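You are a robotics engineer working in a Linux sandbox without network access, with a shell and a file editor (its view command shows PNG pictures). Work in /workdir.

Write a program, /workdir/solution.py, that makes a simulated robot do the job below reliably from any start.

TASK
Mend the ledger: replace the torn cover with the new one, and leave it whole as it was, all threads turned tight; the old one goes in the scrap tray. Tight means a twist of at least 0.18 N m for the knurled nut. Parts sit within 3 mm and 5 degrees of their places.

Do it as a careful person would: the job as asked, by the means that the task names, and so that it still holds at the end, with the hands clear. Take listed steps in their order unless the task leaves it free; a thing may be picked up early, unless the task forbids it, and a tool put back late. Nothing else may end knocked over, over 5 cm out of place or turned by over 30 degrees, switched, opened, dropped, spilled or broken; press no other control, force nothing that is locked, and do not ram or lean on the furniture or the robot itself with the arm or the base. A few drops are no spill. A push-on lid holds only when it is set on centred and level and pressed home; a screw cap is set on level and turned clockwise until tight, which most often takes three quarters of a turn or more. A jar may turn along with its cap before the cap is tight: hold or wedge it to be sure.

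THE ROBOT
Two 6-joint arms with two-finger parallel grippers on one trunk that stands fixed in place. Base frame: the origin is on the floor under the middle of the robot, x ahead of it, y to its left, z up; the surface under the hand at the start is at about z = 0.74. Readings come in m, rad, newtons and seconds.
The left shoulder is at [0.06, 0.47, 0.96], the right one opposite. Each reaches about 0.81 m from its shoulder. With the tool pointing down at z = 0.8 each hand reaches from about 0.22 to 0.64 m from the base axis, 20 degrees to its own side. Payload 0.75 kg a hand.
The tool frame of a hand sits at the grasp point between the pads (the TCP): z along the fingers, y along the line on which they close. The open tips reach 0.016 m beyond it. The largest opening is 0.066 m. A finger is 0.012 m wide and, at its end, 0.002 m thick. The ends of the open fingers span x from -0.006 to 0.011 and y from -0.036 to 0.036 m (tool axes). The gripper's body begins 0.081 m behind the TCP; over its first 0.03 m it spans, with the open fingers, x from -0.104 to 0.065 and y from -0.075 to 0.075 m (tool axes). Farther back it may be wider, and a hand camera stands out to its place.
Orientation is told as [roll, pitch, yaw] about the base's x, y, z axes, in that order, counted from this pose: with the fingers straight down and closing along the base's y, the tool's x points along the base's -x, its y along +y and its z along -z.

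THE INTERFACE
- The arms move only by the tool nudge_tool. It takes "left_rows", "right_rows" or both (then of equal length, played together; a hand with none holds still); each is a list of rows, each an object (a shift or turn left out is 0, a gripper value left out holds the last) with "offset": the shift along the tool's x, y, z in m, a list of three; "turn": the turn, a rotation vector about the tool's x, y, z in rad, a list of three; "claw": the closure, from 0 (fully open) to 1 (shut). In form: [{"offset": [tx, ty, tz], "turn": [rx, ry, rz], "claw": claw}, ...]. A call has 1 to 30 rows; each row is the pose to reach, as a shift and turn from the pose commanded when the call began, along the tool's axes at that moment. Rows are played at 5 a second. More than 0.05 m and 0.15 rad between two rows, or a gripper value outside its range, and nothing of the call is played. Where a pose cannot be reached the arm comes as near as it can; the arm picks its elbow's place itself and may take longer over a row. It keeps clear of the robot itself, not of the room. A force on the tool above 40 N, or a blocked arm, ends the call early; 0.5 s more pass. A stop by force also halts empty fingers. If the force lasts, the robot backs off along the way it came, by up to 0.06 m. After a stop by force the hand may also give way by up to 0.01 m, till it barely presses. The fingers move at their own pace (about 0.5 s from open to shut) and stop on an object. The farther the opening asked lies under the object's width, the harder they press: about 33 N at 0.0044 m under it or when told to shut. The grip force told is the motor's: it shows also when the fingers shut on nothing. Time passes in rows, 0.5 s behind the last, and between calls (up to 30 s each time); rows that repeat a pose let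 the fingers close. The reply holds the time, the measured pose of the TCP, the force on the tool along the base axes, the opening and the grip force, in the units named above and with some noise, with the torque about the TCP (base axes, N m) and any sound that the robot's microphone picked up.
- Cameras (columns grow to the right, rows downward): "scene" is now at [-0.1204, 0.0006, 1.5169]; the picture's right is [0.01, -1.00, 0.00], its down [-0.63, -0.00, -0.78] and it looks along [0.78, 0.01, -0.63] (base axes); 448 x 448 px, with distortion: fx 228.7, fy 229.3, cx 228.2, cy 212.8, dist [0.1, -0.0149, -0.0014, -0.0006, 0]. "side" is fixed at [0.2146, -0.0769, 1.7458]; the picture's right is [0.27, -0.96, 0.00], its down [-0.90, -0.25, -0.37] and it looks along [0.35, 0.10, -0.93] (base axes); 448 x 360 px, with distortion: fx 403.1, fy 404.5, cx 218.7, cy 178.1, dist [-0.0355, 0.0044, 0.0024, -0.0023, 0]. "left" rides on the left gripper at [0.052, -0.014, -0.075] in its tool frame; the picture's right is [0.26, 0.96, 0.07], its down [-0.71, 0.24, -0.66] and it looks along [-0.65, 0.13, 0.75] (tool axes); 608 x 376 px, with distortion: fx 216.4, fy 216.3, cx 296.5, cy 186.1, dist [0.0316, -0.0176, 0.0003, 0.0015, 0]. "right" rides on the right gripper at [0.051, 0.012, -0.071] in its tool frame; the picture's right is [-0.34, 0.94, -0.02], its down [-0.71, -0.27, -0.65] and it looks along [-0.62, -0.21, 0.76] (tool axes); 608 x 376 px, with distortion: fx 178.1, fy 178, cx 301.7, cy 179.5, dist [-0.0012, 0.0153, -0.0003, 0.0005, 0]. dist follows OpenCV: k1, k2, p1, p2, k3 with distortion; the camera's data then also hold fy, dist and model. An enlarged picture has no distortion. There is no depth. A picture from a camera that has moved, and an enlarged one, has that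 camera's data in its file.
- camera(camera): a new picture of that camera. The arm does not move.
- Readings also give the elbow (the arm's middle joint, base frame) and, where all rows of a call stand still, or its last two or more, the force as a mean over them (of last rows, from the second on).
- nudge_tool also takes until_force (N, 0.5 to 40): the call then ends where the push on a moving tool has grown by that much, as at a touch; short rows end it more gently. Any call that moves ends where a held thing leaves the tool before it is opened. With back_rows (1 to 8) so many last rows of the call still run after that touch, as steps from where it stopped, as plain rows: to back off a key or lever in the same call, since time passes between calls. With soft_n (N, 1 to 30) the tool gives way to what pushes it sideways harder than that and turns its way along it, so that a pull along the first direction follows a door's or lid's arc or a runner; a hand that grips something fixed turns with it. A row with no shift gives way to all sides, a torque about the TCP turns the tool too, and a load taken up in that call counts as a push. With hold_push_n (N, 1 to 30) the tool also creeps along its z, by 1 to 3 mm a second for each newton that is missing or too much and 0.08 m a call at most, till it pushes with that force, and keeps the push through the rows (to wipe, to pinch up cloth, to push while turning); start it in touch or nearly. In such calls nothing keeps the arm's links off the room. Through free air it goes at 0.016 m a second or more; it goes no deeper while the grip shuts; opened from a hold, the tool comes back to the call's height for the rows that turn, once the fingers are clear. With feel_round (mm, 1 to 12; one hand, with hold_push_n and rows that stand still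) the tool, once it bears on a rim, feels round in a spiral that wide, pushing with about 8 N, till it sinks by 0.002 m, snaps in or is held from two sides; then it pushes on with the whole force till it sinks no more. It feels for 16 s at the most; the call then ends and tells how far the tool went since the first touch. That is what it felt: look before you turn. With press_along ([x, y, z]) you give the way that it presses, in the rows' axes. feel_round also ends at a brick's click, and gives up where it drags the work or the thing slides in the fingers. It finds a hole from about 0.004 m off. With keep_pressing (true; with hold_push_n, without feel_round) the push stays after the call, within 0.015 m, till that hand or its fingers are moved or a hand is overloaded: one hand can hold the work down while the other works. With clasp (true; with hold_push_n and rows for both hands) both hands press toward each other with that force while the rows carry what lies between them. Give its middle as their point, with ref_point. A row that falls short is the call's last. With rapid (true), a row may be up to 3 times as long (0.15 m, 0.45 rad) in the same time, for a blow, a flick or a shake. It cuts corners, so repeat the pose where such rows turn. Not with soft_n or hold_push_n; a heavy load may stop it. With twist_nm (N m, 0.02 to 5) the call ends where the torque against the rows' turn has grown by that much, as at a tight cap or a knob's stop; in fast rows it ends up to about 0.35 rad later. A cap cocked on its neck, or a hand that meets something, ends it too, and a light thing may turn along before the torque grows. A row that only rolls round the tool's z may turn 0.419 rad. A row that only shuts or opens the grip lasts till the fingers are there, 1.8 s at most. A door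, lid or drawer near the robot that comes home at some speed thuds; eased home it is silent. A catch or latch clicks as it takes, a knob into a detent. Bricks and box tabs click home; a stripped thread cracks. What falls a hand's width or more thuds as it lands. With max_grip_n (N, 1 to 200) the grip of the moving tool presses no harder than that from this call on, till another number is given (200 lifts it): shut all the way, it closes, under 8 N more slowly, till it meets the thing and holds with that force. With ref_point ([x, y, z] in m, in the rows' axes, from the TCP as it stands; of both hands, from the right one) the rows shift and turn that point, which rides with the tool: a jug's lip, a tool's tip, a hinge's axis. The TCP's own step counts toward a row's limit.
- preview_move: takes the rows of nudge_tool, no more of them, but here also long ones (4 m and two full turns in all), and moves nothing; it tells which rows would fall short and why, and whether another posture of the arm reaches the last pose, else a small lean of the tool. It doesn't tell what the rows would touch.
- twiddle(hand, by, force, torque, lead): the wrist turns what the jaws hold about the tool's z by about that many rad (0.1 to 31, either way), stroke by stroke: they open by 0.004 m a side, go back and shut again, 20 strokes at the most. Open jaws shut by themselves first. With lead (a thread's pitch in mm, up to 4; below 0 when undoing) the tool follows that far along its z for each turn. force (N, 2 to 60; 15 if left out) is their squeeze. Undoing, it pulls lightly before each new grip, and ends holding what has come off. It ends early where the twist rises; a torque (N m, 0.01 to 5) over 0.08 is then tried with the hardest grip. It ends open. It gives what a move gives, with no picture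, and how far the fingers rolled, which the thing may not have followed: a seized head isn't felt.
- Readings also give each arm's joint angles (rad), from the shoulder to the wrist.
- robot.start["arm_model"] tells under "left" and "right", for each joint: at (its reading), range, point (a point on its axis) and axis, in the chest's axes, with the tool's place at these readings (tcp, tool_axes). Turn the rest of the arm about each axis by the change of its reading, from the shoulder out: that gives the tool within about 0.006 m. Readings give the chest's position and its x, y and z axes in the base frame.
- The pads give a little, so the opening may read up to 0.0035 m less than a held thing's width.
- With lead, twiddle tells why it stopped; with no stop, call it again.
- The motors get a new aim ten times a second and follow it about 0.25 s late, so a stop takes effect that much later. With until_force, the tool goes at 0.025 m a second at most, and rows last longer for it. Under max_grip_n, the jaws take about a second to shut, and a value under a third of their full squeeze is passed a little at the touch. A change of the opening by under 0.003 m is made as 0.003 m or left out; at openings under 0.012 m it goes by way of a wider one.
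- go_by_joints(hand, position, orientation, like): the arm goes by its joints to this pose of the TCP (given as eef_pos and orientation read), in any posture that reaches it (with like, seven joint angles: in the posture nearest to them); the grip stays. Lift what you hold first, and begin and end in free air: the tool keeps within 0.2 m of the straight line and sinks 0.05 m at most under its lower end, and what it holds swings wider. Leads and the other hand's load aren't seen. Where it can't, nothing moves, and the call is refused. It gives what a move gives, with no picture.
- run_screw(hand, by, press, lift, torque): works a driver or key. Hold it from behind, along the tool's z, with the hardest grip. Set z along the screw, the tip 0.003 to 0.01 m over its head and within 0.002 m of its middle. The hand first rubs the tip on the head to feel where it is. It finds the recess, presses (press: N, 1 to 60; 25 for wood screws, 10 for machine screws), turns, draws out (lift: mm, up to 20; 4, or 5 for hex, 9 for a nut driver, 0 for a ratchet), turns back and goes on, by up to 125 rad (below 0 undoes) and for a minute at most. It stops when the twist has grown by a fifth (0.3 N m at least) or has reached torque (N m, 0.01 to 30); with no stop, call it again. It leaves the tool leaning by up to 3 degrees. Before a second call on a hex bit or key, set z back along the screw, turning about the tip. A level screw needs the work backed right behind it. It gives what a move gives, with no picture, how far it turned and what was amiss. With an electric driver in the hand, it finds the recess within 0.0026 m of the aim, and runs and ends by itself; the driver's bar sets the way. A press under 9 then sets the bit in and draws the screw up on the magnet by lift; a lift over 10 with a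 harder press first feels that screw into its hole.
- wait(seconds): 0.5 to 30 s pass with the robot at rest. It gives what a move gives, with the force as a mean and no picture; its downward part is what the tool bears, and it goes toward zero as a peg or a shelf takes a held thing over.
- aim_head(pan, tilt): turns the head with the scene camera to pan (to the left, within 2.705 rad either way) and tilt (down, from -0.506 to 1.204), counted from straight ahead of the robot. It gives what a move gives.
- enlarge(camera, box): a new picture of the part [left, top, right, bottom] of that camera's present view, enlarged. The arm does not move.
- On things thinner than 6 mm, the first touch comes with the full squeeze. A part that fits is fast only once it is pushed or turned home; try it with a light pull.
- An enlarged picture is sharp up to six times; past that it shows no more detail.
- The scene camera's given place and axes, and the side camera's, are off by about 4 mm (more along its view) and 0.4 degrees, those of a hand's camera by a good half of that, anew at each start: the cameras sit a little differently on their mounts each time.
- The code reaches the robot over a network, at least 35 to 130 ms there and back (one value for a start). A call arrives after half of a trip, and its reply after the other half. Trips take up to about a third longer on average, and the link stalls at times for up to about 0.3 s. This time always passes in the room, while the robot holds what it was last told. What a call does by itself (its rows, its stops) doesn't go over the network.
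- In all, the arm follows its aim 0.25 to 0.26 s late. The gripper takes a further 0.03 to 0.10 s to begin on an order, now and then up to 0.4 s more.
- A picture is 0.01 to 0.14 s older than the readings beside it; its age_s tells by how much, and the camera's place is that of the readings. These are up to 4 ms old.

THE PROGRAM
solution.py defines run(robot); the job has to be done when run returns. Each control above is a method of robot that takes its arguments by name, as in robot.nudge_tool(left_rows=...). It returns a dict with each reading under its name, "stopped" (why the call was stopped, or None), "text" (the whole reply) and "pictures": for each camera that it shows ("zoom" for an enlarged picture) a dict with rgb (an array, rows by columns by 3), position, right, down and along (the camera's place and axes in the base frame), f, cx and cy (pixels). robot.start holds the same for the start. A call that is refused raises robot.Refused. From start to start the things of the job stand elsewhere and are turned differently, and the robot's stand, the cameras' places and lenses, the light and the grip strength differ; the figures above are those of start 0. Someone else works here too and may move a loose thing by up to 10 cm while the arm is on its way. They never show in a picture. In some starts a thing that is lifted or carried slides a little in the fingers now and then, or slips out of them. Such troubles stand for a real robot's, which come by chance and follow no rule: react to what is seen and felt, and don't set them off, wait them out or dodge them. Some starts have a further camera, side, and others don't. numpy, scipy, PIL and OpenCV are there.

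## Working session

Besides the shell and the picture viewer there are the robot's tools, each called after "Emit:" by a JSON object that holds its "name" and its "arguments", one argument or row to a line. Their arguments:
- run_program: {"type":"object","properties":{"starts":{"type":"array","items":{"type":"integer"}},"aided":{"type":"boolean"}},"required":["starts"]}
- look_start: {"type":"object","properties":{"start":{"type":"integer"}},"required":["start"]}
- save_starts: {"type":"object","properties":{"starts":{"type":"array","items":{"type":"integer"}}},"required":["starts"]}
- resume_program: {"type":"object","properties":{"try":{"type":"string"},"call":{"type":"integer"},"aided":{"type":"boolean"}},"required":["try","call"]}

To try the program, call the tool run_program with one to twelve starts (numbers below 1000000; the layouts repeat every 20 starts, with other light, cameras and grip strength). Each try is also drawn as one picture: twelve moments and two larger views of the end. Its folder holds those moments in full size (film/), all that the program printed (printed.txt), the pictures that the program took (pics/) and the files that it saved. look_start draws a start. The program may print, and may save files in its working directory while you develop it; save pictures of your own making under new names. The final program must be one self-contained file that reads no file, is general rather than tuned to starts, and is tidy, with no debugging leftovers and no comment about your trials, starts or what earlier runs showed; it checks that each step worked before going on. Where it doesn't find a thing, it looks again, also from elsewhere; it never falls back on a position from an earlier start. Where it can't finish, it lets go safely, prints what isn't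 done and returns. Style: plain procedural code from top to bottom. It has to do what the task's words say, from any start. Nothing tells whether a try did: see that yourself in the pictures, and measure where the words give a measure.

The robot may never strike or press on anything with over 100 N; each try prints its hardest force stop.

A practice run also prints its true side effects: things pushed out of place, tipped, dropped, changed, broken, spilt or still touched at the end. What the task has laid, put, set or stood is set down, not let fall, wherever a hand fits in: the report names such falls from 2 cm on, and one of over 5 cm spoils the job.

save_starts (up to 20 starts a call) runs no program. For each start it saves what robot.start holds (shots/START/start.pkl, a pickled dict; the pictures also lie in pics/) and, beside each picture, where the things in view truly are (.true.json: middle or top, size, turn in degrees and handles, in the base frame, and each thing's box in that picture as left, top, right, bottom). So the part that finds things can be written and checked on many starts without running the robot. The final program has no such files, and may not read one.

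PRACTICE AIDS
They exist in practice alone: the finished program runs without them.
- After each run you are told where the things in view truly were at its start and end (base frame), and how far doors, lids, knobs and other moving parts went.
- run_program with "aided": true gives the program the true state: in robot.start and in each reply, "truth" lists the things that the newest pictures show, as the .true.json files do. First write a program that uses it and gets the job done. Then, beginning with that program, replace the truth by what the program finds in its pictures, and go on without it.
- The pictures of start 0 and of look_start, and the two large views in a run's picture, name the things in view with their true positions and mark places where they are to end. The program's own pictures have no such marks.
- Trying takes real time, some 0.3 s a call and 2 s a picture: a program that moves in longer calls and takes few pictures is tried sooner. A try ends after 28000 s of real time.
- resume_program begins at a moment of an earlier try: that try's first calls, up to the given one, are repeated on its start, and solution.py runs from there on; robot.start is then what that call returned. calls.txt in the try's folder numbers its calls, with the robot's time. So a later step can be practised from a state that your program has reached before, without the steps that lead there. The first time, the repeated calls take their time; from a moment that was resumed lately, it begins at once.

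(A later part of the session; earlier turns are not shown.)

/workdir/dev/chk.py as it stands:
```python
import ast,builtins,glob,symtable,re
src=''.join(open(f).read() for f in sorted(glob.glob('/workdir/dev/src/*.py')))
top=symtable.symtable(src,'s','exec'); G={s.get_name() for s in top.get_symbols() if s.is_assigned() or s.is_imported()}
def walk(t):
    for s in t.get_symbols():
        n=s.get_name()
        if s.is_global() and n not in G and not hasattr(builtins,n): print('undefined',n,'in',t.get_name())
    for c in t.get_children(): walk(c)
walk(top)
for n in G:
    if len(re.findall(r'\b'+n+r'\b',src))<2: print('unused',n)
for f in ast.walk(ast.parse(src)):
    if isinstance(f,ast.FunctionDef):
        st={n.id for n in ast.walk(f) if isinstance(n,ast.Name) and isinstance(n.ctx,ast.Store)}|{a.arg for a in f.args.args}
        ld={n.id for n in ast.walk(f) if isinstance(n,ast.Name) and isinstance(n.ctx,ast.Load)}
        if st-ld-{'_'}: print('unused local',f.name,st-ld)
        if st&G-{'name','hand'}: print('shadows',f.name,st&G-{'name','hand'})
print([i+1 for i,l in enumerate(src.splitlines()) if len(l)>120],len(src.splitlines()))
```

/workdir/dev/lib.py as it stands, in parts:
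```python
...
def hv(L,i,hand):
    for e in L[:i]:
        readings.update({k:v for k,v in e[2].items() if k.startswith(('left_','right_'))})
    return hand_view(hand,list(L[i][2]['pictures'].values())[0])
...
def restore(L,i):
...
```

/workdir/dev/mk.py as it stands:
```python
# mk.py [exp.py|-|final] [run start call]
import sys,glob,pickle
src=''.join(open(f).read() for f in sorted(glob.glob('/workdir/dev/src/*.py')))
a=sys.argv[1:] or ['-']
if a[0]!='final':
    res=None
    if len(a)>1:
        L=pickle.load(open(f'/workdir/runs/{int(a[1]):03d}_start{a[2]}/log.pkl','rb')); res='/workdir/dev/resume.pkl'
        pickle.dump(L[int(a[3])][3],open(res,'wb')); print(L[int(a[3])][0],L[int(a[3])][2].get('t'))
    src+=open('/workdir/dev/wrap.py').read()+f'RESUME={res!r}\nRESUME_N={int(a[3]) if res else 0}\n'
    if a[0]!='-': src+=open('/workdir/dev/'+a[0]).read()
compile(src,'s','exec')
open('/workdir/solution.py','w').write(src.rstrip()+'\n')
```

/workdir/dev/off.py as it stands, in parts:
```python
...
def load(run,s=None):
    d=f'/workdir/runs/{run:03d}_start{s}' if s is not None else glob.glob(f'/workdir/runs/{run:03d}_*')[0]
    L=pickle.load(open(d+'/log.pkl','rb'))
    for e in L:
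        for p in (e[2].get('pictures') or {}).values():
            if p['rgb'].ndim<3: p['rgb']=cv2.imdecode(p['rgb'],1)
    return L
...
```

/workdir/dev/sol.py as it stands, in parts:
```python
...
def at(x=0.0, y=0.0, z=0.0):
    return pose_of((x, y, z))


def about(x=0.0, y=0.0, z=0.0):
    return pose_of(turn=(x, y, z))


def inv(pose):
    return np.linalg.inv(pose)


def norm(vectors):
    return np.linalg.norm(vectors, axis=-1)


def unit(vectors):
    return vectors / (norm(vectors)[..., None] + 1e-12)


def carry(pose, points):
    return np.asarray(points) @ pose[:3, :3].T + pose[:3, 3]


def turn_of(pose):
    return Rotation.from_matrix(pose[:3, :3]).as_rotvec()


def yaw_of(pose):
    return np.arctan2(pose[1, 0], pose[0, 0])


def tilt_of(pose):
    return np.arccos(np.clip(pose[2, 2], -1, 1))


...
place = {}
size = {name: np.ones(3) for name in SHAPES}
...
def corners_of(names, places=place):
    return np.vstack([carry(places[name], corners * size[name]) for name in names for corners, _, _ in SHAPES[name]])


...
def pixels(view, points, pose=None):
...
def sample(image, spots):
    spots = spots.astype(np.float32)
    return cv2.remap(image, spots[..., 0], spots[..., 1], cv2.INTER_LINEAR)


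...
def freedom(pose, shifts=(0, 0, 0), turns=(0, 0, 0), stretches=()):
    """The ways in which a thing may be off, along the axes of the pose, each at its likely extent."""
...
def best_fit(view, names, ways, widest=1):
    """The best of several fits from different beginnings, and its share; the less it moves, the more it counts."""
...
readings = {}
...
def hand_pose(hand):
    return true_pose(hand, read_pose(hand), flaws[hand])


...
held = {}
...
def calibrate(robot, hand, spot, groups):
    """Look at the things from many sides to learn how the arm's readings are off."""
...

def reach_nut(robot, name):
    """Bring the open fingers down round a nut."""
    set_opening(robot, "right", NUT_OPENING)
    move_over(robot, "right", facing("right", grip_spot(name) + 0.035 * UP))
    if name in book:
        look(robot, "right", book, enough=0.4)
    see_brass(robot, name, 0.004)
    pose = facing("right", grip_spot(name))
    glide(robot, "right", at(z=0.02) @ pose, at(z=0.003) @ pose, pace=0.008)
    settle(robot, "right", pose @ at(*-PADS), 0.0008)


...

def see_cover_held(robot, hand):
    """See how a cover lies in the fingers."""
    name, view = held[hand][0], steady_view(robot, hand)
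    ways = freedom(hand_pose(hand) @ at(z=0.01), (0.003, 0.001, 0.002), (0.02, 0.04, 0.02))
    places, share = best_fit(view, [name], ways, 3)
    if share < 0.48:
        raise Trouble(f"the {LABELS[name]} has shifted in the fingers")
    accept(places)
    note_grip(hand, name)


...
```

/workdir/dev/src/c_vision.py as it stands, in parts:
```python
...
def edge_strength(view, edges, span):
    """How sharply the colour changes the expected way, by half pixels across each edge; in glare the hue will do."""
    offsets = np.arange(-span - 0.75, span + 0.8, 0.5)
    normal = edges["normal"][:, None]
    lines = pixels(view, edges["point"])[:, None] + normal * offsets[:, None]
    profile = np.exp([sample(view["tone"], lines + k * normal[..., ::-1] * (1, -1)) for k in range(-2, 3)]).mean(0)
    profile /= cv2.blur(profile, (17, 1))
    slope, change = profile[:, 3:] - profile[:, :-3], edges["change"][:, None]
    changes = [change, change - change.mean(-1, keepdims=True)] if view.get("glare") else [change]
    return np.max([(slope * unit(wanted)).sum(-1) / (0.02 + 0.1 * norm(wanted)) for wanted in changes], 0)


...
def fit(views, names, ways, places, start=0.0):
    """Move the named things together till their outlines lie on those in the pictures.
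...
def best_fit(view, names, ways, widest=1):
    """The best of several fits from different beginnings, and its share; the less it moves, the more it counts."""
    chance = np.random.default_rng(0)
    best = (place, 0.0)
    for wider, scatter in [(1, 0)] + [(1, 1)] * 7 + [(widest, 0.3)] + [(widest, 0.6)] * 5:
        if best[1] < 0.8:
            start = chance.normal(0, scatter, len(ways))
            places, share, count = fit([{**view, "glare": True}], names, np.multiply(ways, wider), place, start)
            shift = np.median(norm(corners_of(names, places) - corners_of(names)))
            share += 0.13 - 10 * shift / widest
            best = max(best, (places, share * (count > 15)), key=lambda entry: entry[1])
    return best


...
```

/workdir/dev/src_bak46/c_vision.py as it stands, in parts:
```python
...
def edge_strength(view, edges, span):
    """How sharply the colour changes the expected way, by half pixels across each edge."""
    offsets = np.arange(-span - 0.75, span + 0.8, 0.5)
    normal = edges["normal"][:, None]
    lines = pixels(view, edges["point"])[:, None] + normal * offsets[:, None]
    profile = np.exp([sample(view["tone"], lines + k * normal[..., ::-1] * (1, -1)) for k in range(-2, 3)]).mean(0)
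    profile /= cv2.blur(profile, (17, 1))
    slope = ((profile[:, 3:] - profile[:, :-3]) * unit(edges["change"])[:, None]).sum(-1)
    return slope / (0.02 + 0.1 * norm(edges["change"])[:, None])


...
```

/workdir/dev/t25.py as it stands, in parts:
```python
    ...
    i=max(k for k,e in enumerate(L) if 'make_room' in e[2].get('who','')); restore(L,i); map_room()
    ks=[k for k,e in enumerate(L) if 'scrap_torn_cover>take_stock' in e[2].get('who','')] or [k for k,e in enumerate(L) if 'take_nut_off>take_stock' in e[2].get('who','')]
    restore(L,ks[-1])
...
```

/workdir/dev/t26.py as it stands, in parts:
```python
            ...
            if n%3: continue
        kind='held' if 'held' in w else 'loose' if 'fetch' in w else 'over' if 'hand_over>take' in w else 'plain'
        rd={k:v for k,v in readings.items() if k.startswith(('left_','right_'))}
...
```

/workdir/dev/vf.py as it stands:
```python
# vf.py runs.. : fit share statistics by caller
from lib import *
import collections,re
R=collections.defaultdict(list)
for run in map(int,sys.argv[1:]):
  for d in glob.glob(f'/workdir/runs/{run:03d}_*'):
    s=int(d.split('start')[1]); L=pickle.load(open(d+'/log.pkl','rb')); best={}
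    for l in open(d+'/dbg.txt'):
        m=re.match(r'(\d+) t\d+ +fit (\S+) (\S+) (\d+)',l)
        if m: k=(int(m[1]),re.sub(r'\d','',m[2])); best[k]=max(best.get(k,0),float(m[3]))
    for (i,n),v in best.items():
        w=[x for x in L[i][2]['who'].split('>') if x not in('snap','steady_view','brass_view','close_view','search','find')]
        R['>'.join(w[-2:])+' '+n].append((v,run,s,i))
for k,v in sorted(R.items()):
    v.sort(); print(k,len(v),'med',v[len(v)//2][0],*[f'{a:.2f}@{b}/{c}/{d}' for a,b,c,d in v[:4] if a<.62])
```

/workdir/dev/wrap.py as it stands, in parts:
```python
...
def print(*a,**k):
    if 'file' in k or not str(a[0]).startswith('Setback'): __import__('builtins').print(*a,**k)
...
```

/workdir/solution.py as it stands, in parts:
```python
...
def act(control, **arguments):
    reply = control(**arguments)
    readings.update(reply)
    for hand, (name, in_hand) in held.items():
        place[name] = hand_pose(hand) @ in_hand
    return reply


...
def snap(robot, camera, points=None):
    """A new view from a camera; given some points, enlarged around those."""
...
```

```bash
cd /workdir/dev; cat > treg.py <<'E'
# offline comparison of edge_strength variants on logged hand views
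from lib import *
import collections
def variant(kind):
    def edge_strength(view, edges, span):
        offsets = np.arange(-span - 0.75, span + 0.8, 0.5)
        normal = edges["normal"][:, None]
        lines = pixels(view, edges["point"])[:, None] + normal * offsets[:, None]
        profile = np.exp([sample(view["tone"], lines + k * normal[..., ::-1] * (1, -1)) for k in range(-2, 3)]).mean(0)
        profile /= cv2.blur(profile, (17, 1))
        slope, change = profile[:, 3:] - profile[:, :-3], edges["change"][:, None]
        changes=[change]
        if view.get("glare"):
            changes.append(change - change.mean(-1, keepdims=True))
            if kind==1: slope=1.7*cv2.GaussianBlur(slope,(7,1),1.4)
        return np.max([(slope * unit(wanted)).sum(-1) / (0.02 + 0.1 * norm(wanted)) for wanted in changes], 0)
    return edge_strength
V=[variant(0),variant(1)]
def case(L,i):
    who=L[i][2]['who']; hand=L[i][1]['camera']; restore(L,i-1); v=hv(L,i,hand)
    if 'see_cover_held' in who: return 'held',v,[held[hand][0]],None,hand
    if 'lay_in_tray>sees' in who: return 'tray',v,['tray'],{},hand
    if 'reach_nut' in who: return 'nut',v,list(book),{},hand
    if 'slide_new_cover>take' in who or 'fit_new_cover>take' in who: return 'new',v,['new'],{},hand
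    if 'shift_ledger>take' in who or 'scrap_torn_cover>take' in who: return 'book',v,list(book),{},hand
    if 'change_grasp>take' in who: return 'torn',v,['torn'],dict(rise=.001,lean=.01),hand
    if 'hand_over>take' in who: return 'over',v,['torn'],dict(rise=.004,lean=.02),hand
def go(v,names,kw,hand):
    if kw is None: return best_fit(v,names,freedom(hand_pose(hand) @ at(z=0.01), (0.003, 0.001, 0.002), (0.02, 0.04, 0.02)),3)
    middle = at(*corners_of(names).mean(0)) @ about(z=yaw_of(place[names[0]])); l=kw.get('lean',.003)
    return best_fit(v,names,freedom(middle,(.004,.004,kw.get('rise',.0005)),(l,l,.03)))
out=[]; rng=np.random.default_rng(1)
for run in map(int,sys.argv[2:]):
  for d in sorted(glob.glob(f'/workdir/runs/{run:03d}_*')):
    s=int(d.split('start')[1]); L=load(run,s); seen=collections.Counter()
    for i,e in enumerate(L):
        w=e[2].get('who','')
        if e[0]=='camera' and ('sees>' in w or 'see_cover_held' in w):
            c=case(L,i)
            if not c: continue
            tag,v,names,kw,hand=c; seen[tag]+=1
            if seen[tag]>(6 if tag=='new' else 3): continue
            R=[]
            for f in V: sol.edge_strength=f; R.append(go(v,names,kw,hand))
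            n=names[min(1,len(names)-1)]; diff=norm(R[0][0][n][:3,3]-R[1][0][n][:3,3])*1e3
            neg=[np.nan]*2
            if seen[tag]==1 and tag in('new','book','tray'):
                a=rng.uniform(0,6.3); m=at(*rng.uniform(.025,.08)*np.array([np.cos(a),np.sin(a),0]))
                for k in names: place[k]=m@place[k]
                neg=[]
                for f in V: sol.edge_strength=f; neg.append(go(v,names,kw,hand)[1])
            out.append((tag,run,s,i,R[0][1],R[1][1],diff,*neg))
pickle.dump(out,open(sys.argv[1],'wb'))
E
(OMP_NUM_THREADS=1 timeout 560 python treg.py /tmp/r1.pkl 56 55 > /tmp/r1.txt 2>&1 &) ; sleep 2; OMP_NUM_THREADS=1 timeout 560 python treg.py /tmp/r2.pkl 52 49 > /tmp/r2.txt 2>&1; sleep 5; cat /tmp/r1.txt /tmp/r2.txt | tail; cat > tsum.py <<'E'
import pickle,numpy as np
O=pickle.load(open('/tmp/r1.pkl','rb'))+pickle.load(open('/tmp/r2.pkl','rb'))
for tag in sorted({o[0] for o in O}):
    S=[o for o in O if o[0]==tag]; a=np.array([o[4:] for o in S]); ng=a[~np.isnan(a[:,3])]
    print(tag,len(S),'low old',np.sort(a[:,0])[:8].round(2),'new',np.sort(a[:,1])[:8].round(2),'diff mm',np.median(a[:,2]).round(2),np.sort(a[:,2])[-3:].round(1))
    if len(ng): print('    false',len(ng),np.sort(ng[:,3])[-5:].round(2),np.sort(ng[:,4])[-5:].round(2))
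E
python tsum.py
```

```text
book 69 low old [0.62 0.69 0.7  0.72 0.74 0.74 0.76 0.76] new [0.73 0.74 0.74 0.75 0.75 0.77 0.78 0.78] diff mm 0.07 [0.3 0.3 0.4]
    false 32 [0.62 0.63 0.64 0.67 0.73] [0.63 0.64 0.67 0.7  0.7 ]
held 96 low old [0.76 0.82 0.82 0.84 0.85 0.87 0.88 0.89] new [0.76 0.83 0.83 0.84 0.84 0.89 0.89 0.89] diff mm 0.05 [0.2 0.4 2.4]
new 37 low old [0.33 0.35 0.35 0.36 0.37 0.39 0.49 0.7 ] new [0.58 0.78 0.81 0.81 0.85 0.85 0.86 0.87] diff mm 0.23 [0.6 0.6 2.1]
    false 25 [0.44 0.48 0.49 0.55 0.76] [0.44 0.48 0.51 0.55 0.76]
nut 96 low old [0.62 0.65 0.69 0.71 0.77 0.8  0.8  0.81] new [0.65 0.77 0.8  0.8  0.81 0.81 0.81 0.82] diff mm 0.09 [0.6 1.  2.3]
over 32 low old [0.71 0.77 0.78 0.8  0.8  0.8  0.8  0.8 ] new [0.8  0.8  0.8  0.81 0.83 0.84 0.85 0.85] diff mm 0.23 [2.  2.  2.9]
torn 32 low old [0.81 0.81 0.83 0.83 0.85 0.85 0.85 0.85] new [0.81 0.83 0.84 0.85 0.85 0.86 0.87 0.88] diff mm 0.08 [0.2 0.2 0.3]
tray 32 low old [0.77 0.78 0.8  0.85 0.86 0.87 0.87 0.88] new [0.81 0.81 0.83 0.84 0.85 0.85 0.86 0.87] diff mm 0.12 [0.5 0.5 1.7]
    false 32 [0.67 0.72 0.79 0.81 0.85] [0.7  0.74 0.77 0.79 0.91]
```

```bash
cd /workdir/dev; python - <<'E'
p='src/c_vision.py'; s=open(p).read()
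old='''    """How sharply the colour changes the expected way, by half pixels across each edge; in glare the hue will do."""
'''
new='''    """How sharply the colour changes the expected way, by half pixels across each edge.

    From close by, with its glare and blur, a change of hue or a softer edge will do.
    """
'''
assert old in s; s=s.replace(old,new)
old='''    slope, change = profile[:, 3:] - profile[:, :-3], edges["change"][:, None]
    changes = [change, change - change.mean(-1, keepdims=True)] if view.get("glare") else [change]
'''
new='''    slope, changes = profile[:, 3:] - profile[:, :-3], [edges["change"][:, None]]
    if view.get("close"):
        slope = 1.7 * cv2.GaussianBlur(slope, (7, 1), 1.4)
        changes.append(changes[0] - changes[0].mean(-1, keepdims=True))
'''
assert old in s; s=s.replace(old,new).replace('"glare": True','"close": True')
open(p,'w').write(s)
E
grep -n '"glare"\|"close"' src/*.py; python vf.py 46 49 52 55 56 | grep -vE "sees|held"; grep -h " cal " /workdir/runs/0{46,49,52,55,56}_*/dbg.txt | python -c "
import sys,re,numpy as np
R=[]
for l in sys.stdin:
    a,b=[np.array(x.split(),float) for x in re.findall(r'\[([^\]]*)\]',l)[:2]]; R.append((round(np.median(a),2),len(a),l.split()[3],a.min(),np.median(b).round(2)))
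print(len(R),[tuple(map(str,r)) for r in sorted(R)[:6]],[r[1] for r in sorted(R,key=lambda r:r[1])[:8]])"; sed -n 28,120p src/g_calibrate.py; grep -n "share" src/f_find.py
```

```text
src/c_vision.py:162:    if view.get("close"):
src/c_vision.py:244:            places, share, count = fit([{**view, "close": True}], names, np.multiply(ways, wider), place, start)
attempt>ready_left tray 43 med 0.95
attempt>ready_right ledger+ 54 med 0.8
attempt>ready_right new 53 med 0.79
fit_new_cover>find_cover new 52 med 0.83 0.33@49/79/412 0.40@56/218/434 0.44@49/77/422
fit_new_cover>find_ledger ledger+ 50 med 0.91 0.58@52/81/378
lower_new_cover>see_brass post 44 med 1.0
make_room>take_stock new 154 med 0.81 0.57@52/88/112
put_nut_on>see_brass nut 100 med 0.95
reach_nut>see_brass nut 378 med 0.92 0.00@46/62/491 0.00@46/64/450
ready_right>calibrate ledger+ 43 med 0.84
scrap_torn_cover>find_cover torn 50 med 0.87
scrap_torn_cover>find_tray tray 50 med 0.94
scrap_torn_cover>take_stock new 43 med 0.82
see_post>see_brass post 94 med 0.77 0.46@46/62/417 0.53@46/62/413 0.54@52/88/427 0.55@49/76/435
set_nut_on>see_brass nut 89 med 0.92
set_nut_on>see_brass tip 178 med 0.85 0.52@52/86/725 0.53@49/75/713 0.53@49/75/735 0.54@46/62/731
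take_nut_off>take_stock new 174 med 0.82 0.15@49/78/275 0.20@55/201/291
take_stock>find_ledger ledger+ 865 med 0.75 0.10@52/85/159 0.10@56/211/1067 0.11@49/71/877 0.11@49/79/852
take_stock>find_tray tray 553 med 0.95
unscrew>see_brass nut 92 med 1.0
wind_up>see_brass nut 1302 med 0.94
172 [('0.53', '11', 'right', '0.45', '0.16'), ('0.53', '11', 'right', '0.45', '0.17'), ('0.6', '10', 'right', '0.48', '0.15'), ('0.65', '11', 'right', '0.59', '0.14'), ('0.66', '11', 'right', '0.59', '0.12'), ('0.67', '11', 'right', '0.46', '0.14')] [10, 10, 10, 10, 10, 11, 11, 11]
def steady_view(robot, hand):
    act(robot.wait, seconds=0.5)
    return snap(robot, hand)


def calibrate(robot, hand, spot, groups):
    """Look at the things from many sides to learn how the arm's readings are off."""
    names = list(dict.fromkeys(name for members, _ in groups for name in members))
    middle = within_reach(hand, facing(hand, spot)) @ DOWN @ at(x=-0.03)
    views = []
    for x, y, z, roll, pitch, yaw in VANTAGES:
        travel(robot, hand, within_reach(hand, middle @ at(x, y, z) @ about(roll, pitch) @ about(z=yaw) @ DOWN))
        views.append(steady_view(robot, hand))
    flaws[hand] = np.zeros(len(FLAW_SPREAD))
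    for shift, turn in ((0.008, 0.045), (0.002, 0.008)):
        for view in views:
            view["pose"] = camera_pose(hand, view, flaws[hand])
        seen = [sight for sight in (sightings(view, names, shift, turn) for view in views) if sight]
        if len(seen) < 7:
            return False
        misses = solve_flaws(hand, seen, groups)
    return sum(miss < 0.7 for miss in misses) >= 8


def find(robot, layout, above=(), **doubts):
    """Search the table for things, and again with the head turned if they don't show."""
    for pan in (None, -0.3, 0.3, 0.0):
        if pan is not None:
            act(robot.aim_head, pan=pan, tilt=0.9)
            survey(robot)
        view = search(robot, layout, above, **doubts)
        if view:
            return view
    raise Trouble(f"can't find the {LABELS[next(iter(layout))]}")


def overview(robot):
    """Take the empty hands out of the scene camera's way and survey the table."""
    for hand in SHOULDER:
        if hand not in held:
            park(robot, hand)
    act(robot.aim_head, pan=0, tilt=0.9)
    survey(robot)


def ready_right(robot):
    """Find the ledger and the new cover, their size and the table's height, and calibrate the right arm."""
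    place.clear()
    size.update({name: np.ones(3) for name in size})
    overview(robot)
    view = find(robot, {name: on_ledger(name) for name in book}, rise=0, stretches=[(0.04, 0.04, 0.04)])
    size["new"] = size["ledger"]
    find(robot, {"new": at()}, book, lean=0)
    both, before = book + ["new"], place["ledger"]
    groups = [(book, freedom(place["ledger"], (0.002, 0.002, 0.002), (0.01, 0.01, 0.005))),
              (["new"], freedom(place["new"], (0.003, 0.003, 0.003), (0, 0, 0.005))),
              (both, freedom(place["ledger"], stretches=[(0.012, 0.012, 0.012)]))]
    if not calibrate(robot, "right", carry(before, (0, 0, 0.06)), groups):
        raise Trouble("the right hand's pictures don't agree with each other")
    size.update(dict.fromkeys(["post0", "post1", "tip0", "tip1"], size["ledger"]))
    table["height"] = place["new"][2, 3]
    table["home"] = on_table(place["ledger"])
    seen, _, _ = fit([view], book, freedom(place["ledger"], (0.005, 0.003, 0.007)), place)
    table["scene fix"] = place["ledger"] @ inv(seen["ledger"]) @ table["scene fix"]
    return True


def ready_left(robot):
    """Find the scrap tray and calibrate the left arm over it."""
    overview(robot)
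    stretches = [(0.04, 0, 0), (0, 0.04, 0)]
    find(robot, {"tray": at()}, book + ["new"], rise=0, lean=0, stretches=stretches)
    groups = [(["tray"], freedom(place["tray"], (0.003, 0.003, 0.001), (0, 0, 0.01), np.divide(stretches, 4))),
              (book, freedom(place["ledger"], (0, 0, 0.0001)))]
    if not calibrate(robot, "left", carry(place["tray"], (0, 0, 0.07)) - (0, 0.05, 0), groups):
        raise Trouble("the left hand's pictures don't agree with each other")
    return True


def find_ledger(robot):
    find(robot, {name: on_ledger(name) for name in book}, rise=0.001, lean=0.01)
    place.update({name: on_table(place["ledger"]) @ on_ledger(name) for name in book})


def find_tray(robot):
    known = size["tray"]
    find(robot, {"tray": at()}, book, rise=0, lean=0, stretches=[(0.01, 0, 0), (0, 0.01, 0)])
    size["tray"] = known


def find_cover(robot, name):
    """Find a loose cover, whatever it lies on; tells whether it lies flat on the table or on the tray's floor."""
    view = find(robot, {name: at(z=0.02)}, rise=0.02, lean=0.08, topmost=True)
143:        places, share, count = fit([view], names, np.multiply(ways, extent), {**around, **places})
149:        return {"merit": (share - 0.2 - hue - strain) * np.sqrt(count) - 10 * wrong, "places": places, "view": view,
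150:                "share": share * (not wrong), "pose": found}
163:    best = {"merit": -np.inf, "share": 0}
170:        if best["share"] > 0.72:
172:    if best["share"] < 0.52:
```

```bash
cd /workdir/dev; grep -n "def sightings" -A62 src/d_arm.py | cut -d- -f2- ; grep -l "cal right" /workdir/runs/0{46,49,52,55,56}_*/dbg.txt | while read f; do grep " cal right" $f | tail -1 | python -c "
import sys,re,numpy as np
l=sys.stdin.read(); a=np.array(re.findall(r'\[([^\]]*)\]',l)[0].split(),float); print(round(np.median(a),2),'$f'.split('/')[3])"; done | sort | head -6
```

```text
89:def sightings(view, names, shift, turn):
    """The edge points found in a view whose own pose is in doubt: on the things, and in the picture."""
    places, share, count = fit([view], names, freedom(view["pose"], [shift] * 3, [turn] * 3), place)
    if share < 0.42 or count < 20:
        return None
    edges = expected_edges(view, names, places)
    gaps, found = match_edges(view, edges, 3)
    return {"view": view, "share": share, "name": edges["name"], "normal": edges["normal"],
            "point": carry(place[names[0]] @ inv(places[names[0]]), edges["point"]),
            "spot": pixels(view, edges["point"]) + gaps[:, None] * edges["normal"],
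            "weight": found * np.sqrt(0.1 * edges["weight"]) / edge_noise(edges)}


def solve_flaws(hand, seen, groups):
    """Find the arm's flaws and the things' places that explain all sightings at once."""
    splits = np.cumsum([len(FLAW_SPREAD)] + [len(ways) for _, ways in groups])

    def misses(unknowns):
        flaw, *amounts = np.split(unknowns, splits)
        motions = {name: np.eye(4) for name in place}
        for (names, ways), amount in zip(groups, amounts):
            motions = moved(motions, names, ways, amount)
        result = []
        for sight in seen:
            points = sight["point"].copy()
            for name, motion in motions.items():
                points[sight["name"] == name] = carry(motion, points[sight["name"] == name])
            spots = pixels(sight["view"], points, camera_pose(hand, sight["view"], flaw * FLAW_SPREAD))
            result.append(((spots - sight["spot"]) * sight["normal"]).sum(1) * sight["weight"])
        return result

    def softened(unknowns):
        miss = np.concatenate(misses(unknowns))
        return np.r_[miss / (1 + (miss / 0.5) ** 2) ** 0.3, unknowns]

    unknowns = least_squares(softened, np.zeros(splits[-1]), ftol=1e-4, max_nfev=60).x
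    flaw, *amounts = np.split(unknowns, splits)
    flaws[hand] = flaw * FLAW_SPREAD
    for (names, ways), amount in zip(groups, amounts):
        accept(moved(place, names, ways, amount))
    return [np.median(abs(miss[miss != 0])) for miss in misses(unknowns)]

0.6 056_start210
0.69 049_start64
0.7 046_start64
0.7 046_start67
0.7 049_start71
0.7 056_start216
```

```bash
cd /workdir/dev; cat > tcal.py <<'E'
from lib import *
orig=sol.sightings
for run,s in [(56,210),(49,64),(46,67),(56,216),(56,211),(52,83)]:
    L=load(run,s); idx=[i for i,e in enumerate(L) if e[0]=='camera' and 'ready_right>calibrate' in e[2].get('who','')][:11]
    work=[i for i,e in enumerate(L) if e[0]=='nudge_tool' and 'right_rows' in e[1] and 'take_cover' in e[2].get('who','')][2]
    res=[]
    for close,blur in ((False,0),(True,0),(False,1.0),(True,1.0)):
        restore(L,idx[0]-1); views=iter([hv(L,i,'right') for i in idx])
        def sv(robot,hand):
            v=next(views); v['close']=close
            if blur: v['tone']=np.log(cv2.GaussianBlur(np.exp(v['tone']),(0,0),blur))
            return v
        sol.steady_view=sv; sol.travel=lambda *a: None; sh=[]
        def sg(*a):
            r=orig(*a); sh.append(r['share'] if r else 0); return r
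        sol.sightings=sg
        both=book+['new']
        groups = [(book, freedom(place["ledger"], (0.002, 0.002, 0.002), (0.01, 0.01, 0.005))),(["new"], freedom(place["new"], (0.003, 0.003, 0.003), (0, 0, 0.005))),(both, freedom(place["ledger"], stretches=[(0.012, 0.012, 0.012)]))]
        ok=calibrate(None,'right',carry(place['ledger'],(0,0,.06)),groups)
        readings.update({k:v for k,v in L[work][2].items() if k.startswith('right_')})
        P=inv(place['ledger'])@hand_pose('right'); res.append(P); d=inv(res[0])@P
        T=[t for t in L[0][2]['truth'] if t['name']=='torn cover'][0]['size'][1]/.225
        print(run,s,close,blur,ok,np.sort(sh[-11:])[[0,3,5]].round(2),'d',(d[:3,3]*1e3).round(1),np.degrees(turn_of(d)).round(1),'size',round(size['new'][0]/T,4),'tilt',round(np.degrees(tilt_of(place['ledger'])),1))
E
timeout 550 python tcal.py
```

```text
56 210 False 0 True [0.   0.56 0.58] d [-0.  0.  0.] [ 0.  0. -0.] size 1.0001 tilt 1.1
56 210 True 0 True [0.67 0.7  0.72] d [-0.1  0.7  0. ] [0.5 0.1 0. ] size 0.9981 tilt 0.8
56 210 False 1.0 False [0. 0. 0.] d [-16.1   3.2  -1.4] [ 0.9 -1.   2.8] size 0.985 tilt 0.8
56 210 True 1.0 True [0.53 0.56 0.57] d [ 0.   0.5 -0.1] [ 0.4 -0.   0. ] size 0.9981 tilt 0.8
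49 64 False 0 True [0.63 0.69 0.69] d [-0. -0.  0.] [ 0. -0.  0.] size 1.0026 tilt 0.8
49 64 True 0 True [0.7  0.75 0.82] d [-0.  -0.1  0.2] [0.2 0.1 0. ] size 1.0015 tilt 0.6
49 64 False 1.0 True [0.42 0.51 0.56] d [-0.2 -0.2 -0.5] [-0.2 -0.2  0. ] size 1.0056 tilt 0.9
49 64 True 1.0 True [0.6  0.69 0.7 ] d [ 0.1 -0.2 -0.3] [0.2 0.  0. ] size 1.0027 tilt 0.6
46 67 False 0 True [0.55 0.67 0.7 ] d [0. 0. 0.] [-0. -0.  0.] size 0.9949 tilt 0.6
46 67 True 0 True [0.74 0.81 0.82] d [-0.1  0.   0.3] [0.1 0.  0. ] size 0.9948 tilt 0.6
46 67 False 1.0 False [0.   0.   0.47] d [-11.2  12.    8.9] [-3.1 -2.2  2.6] size 0.9966 tilt 2.0
46 67 True 1.0 True [0.71 0.75 0.81] d [-0.1 -0.   0.5] [0. 0. 0.] size 0.9944 tilt 0.6
56 216 False 0 True [0.64 0.68 0.7 ] d [0. 0. 0.] [-0. -0. -0.] size 0.9943 tilt 1.7
56 216 True 0 True [0.73 0.82 0.82] d [ 0.1 -0.1 -0.3] [0.1 0.1 0.1] size 0.9934 tilt 1.5
56 216 False 1.0 True [0.48 0.56 0.59] d [0.5 0.1 0.2] [-0.  -0.2  0.1] size 0.9938 tilt 1.8
56 216 True 1.0 True [0.59 0.72 0.73] d [ 0.5 -0.1 -0.4] [ 0.1 -0.1  0.1] size 0.9925 tilt 1.5
56 211 False 0 True [0.71 0.73 0.76] d [ 0. -0.  0.] [-0. -0.  0.] size 0.9956 tilt 1.0
56 211 True 0 True [0.76 0.82 0.84] d [-0.2 -0.1 -0.3] [ 0.1  0.1 -0. ] size 0.9955 tilt 0.9
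56 211 False 1.0 True [0.5  0.59 0.62] d [0.2 0.  0.5] [-0.  0. -0.] size 0.9946 tilt 1.0
56 211 True 1.0 True [0.71 0.76 0.79] d [ 0.1 -0.3 -0.2] [ 0.1  0.  -0. ] size 0.9949 tilt 0.9
52 83 False 0 True [0.7  0.75 0.79] d [0. 0. 0.] [ 0. -0.  0.] size 0.9976 tilt 0.3
52 83 True 0 True [0.77 0.82 0.85] d [ 0.1 -0.1 -0.1] [-0.   0.1  0. ] size 0.997 tilt 0.2
52 83 False 1.0 True [0.53 0.56 0.58] d [0.  0.  0.8] [-0.3 -0.1  0. ] size 0.9978 tilt 0.5
52 83 True 1.0 True [0.73 0.76 0.79] d [ 0.  -0.2  0.3] [-0.1  0.   0. ] size 0.996 tilt 0.3
```

```bash
cd /workdir/dev; grep -n "steady_view\|best_fit(" src/*.py | cut -c1-150; python - <<'E'
p='src/c_vision.py'; s=open(p).read()
old='fit([{**view, "close": True}], names'
assert old in s; open(p,'w').write(s.replace(old,'fit([view], names'))
p='src/g_calibrate.py'; s=open(p).read()
old='''    act(robot.wait, seconds=0.5)
    return snap(robot, hand)
'''
assert old in s; open(p,'w').write(s.replace(old,'''    act(robot.wait, seconds=0.5)
    return {**snap(robot, hand), "close": True}
'''))
E
python mk.py final; python chk.py; cp /workdir/solution.py final_v2.py; diff final_v1.py final_v2.py
```

```text
src/c_vision.py:237:def best_fit(view, names, ways, widest=1):
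src/g_calibrate.py:28:def steady_view(robot, hand):
src/g_calibrate.py:40:        views.append(steady_view(robot, hand))
src/h_handling.py:15:    places, share = best_fit(steady_view(robot, hand), names, ways, widest)
src/k_covers.py:50:    name, view = held[hand][0], steady_view(robot, hand)
src/k_covers.py:52:    places, share = best_fit(view, [name], ways, 3)
unused run
[] 1936
300c300,303
<     """How sharply the colour changes the expected way, by half pixels across each edge; in glare the hue will do."""
---
>     """How sharply the colour changes the expected way, by half pixels across each edge.
> 
>     From close by, with its glare and blur, a change of hue or a softer edge will do.
>     """
306,307c309,312
<     slope, change = profile[:, 3:] - profile[:, :-3], edges["change"][:, None]
<     changes = [change, change - change.mean(-1, keepdims=True)] if view.get("glare") else [change]
---
>     slope, changes = profile[:, 3:] - profile[:, :-3], [edges["change"][:, None]]
>     if view.get("close"):
>         slope = 1.7 * cv2.GaussianBlur(slope, (7, 1), 1.4)
>         changes.append(changes[0] - changes[0].mean(-1, keepdims=True))
387c392
<             places, share, count = fit([{**view, "glare": True}], names, np.multiply(ways, wider), place, start)
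---
>             places, share, count = fit([view], names, np.multiply(ways, wider), place, start)
898c903
<     return snap(robot, hand)
---
>     return {**snap(robot, hand), "close": True}
1880a1886
> # Both nuts press on one stack, so tightening one eases the other: they get a second round.
1885a1892
>          ("retightening the first nut", put_nut_on, "nut0"), ("retightening the second nut", put_nut_on, "nut1"),
```

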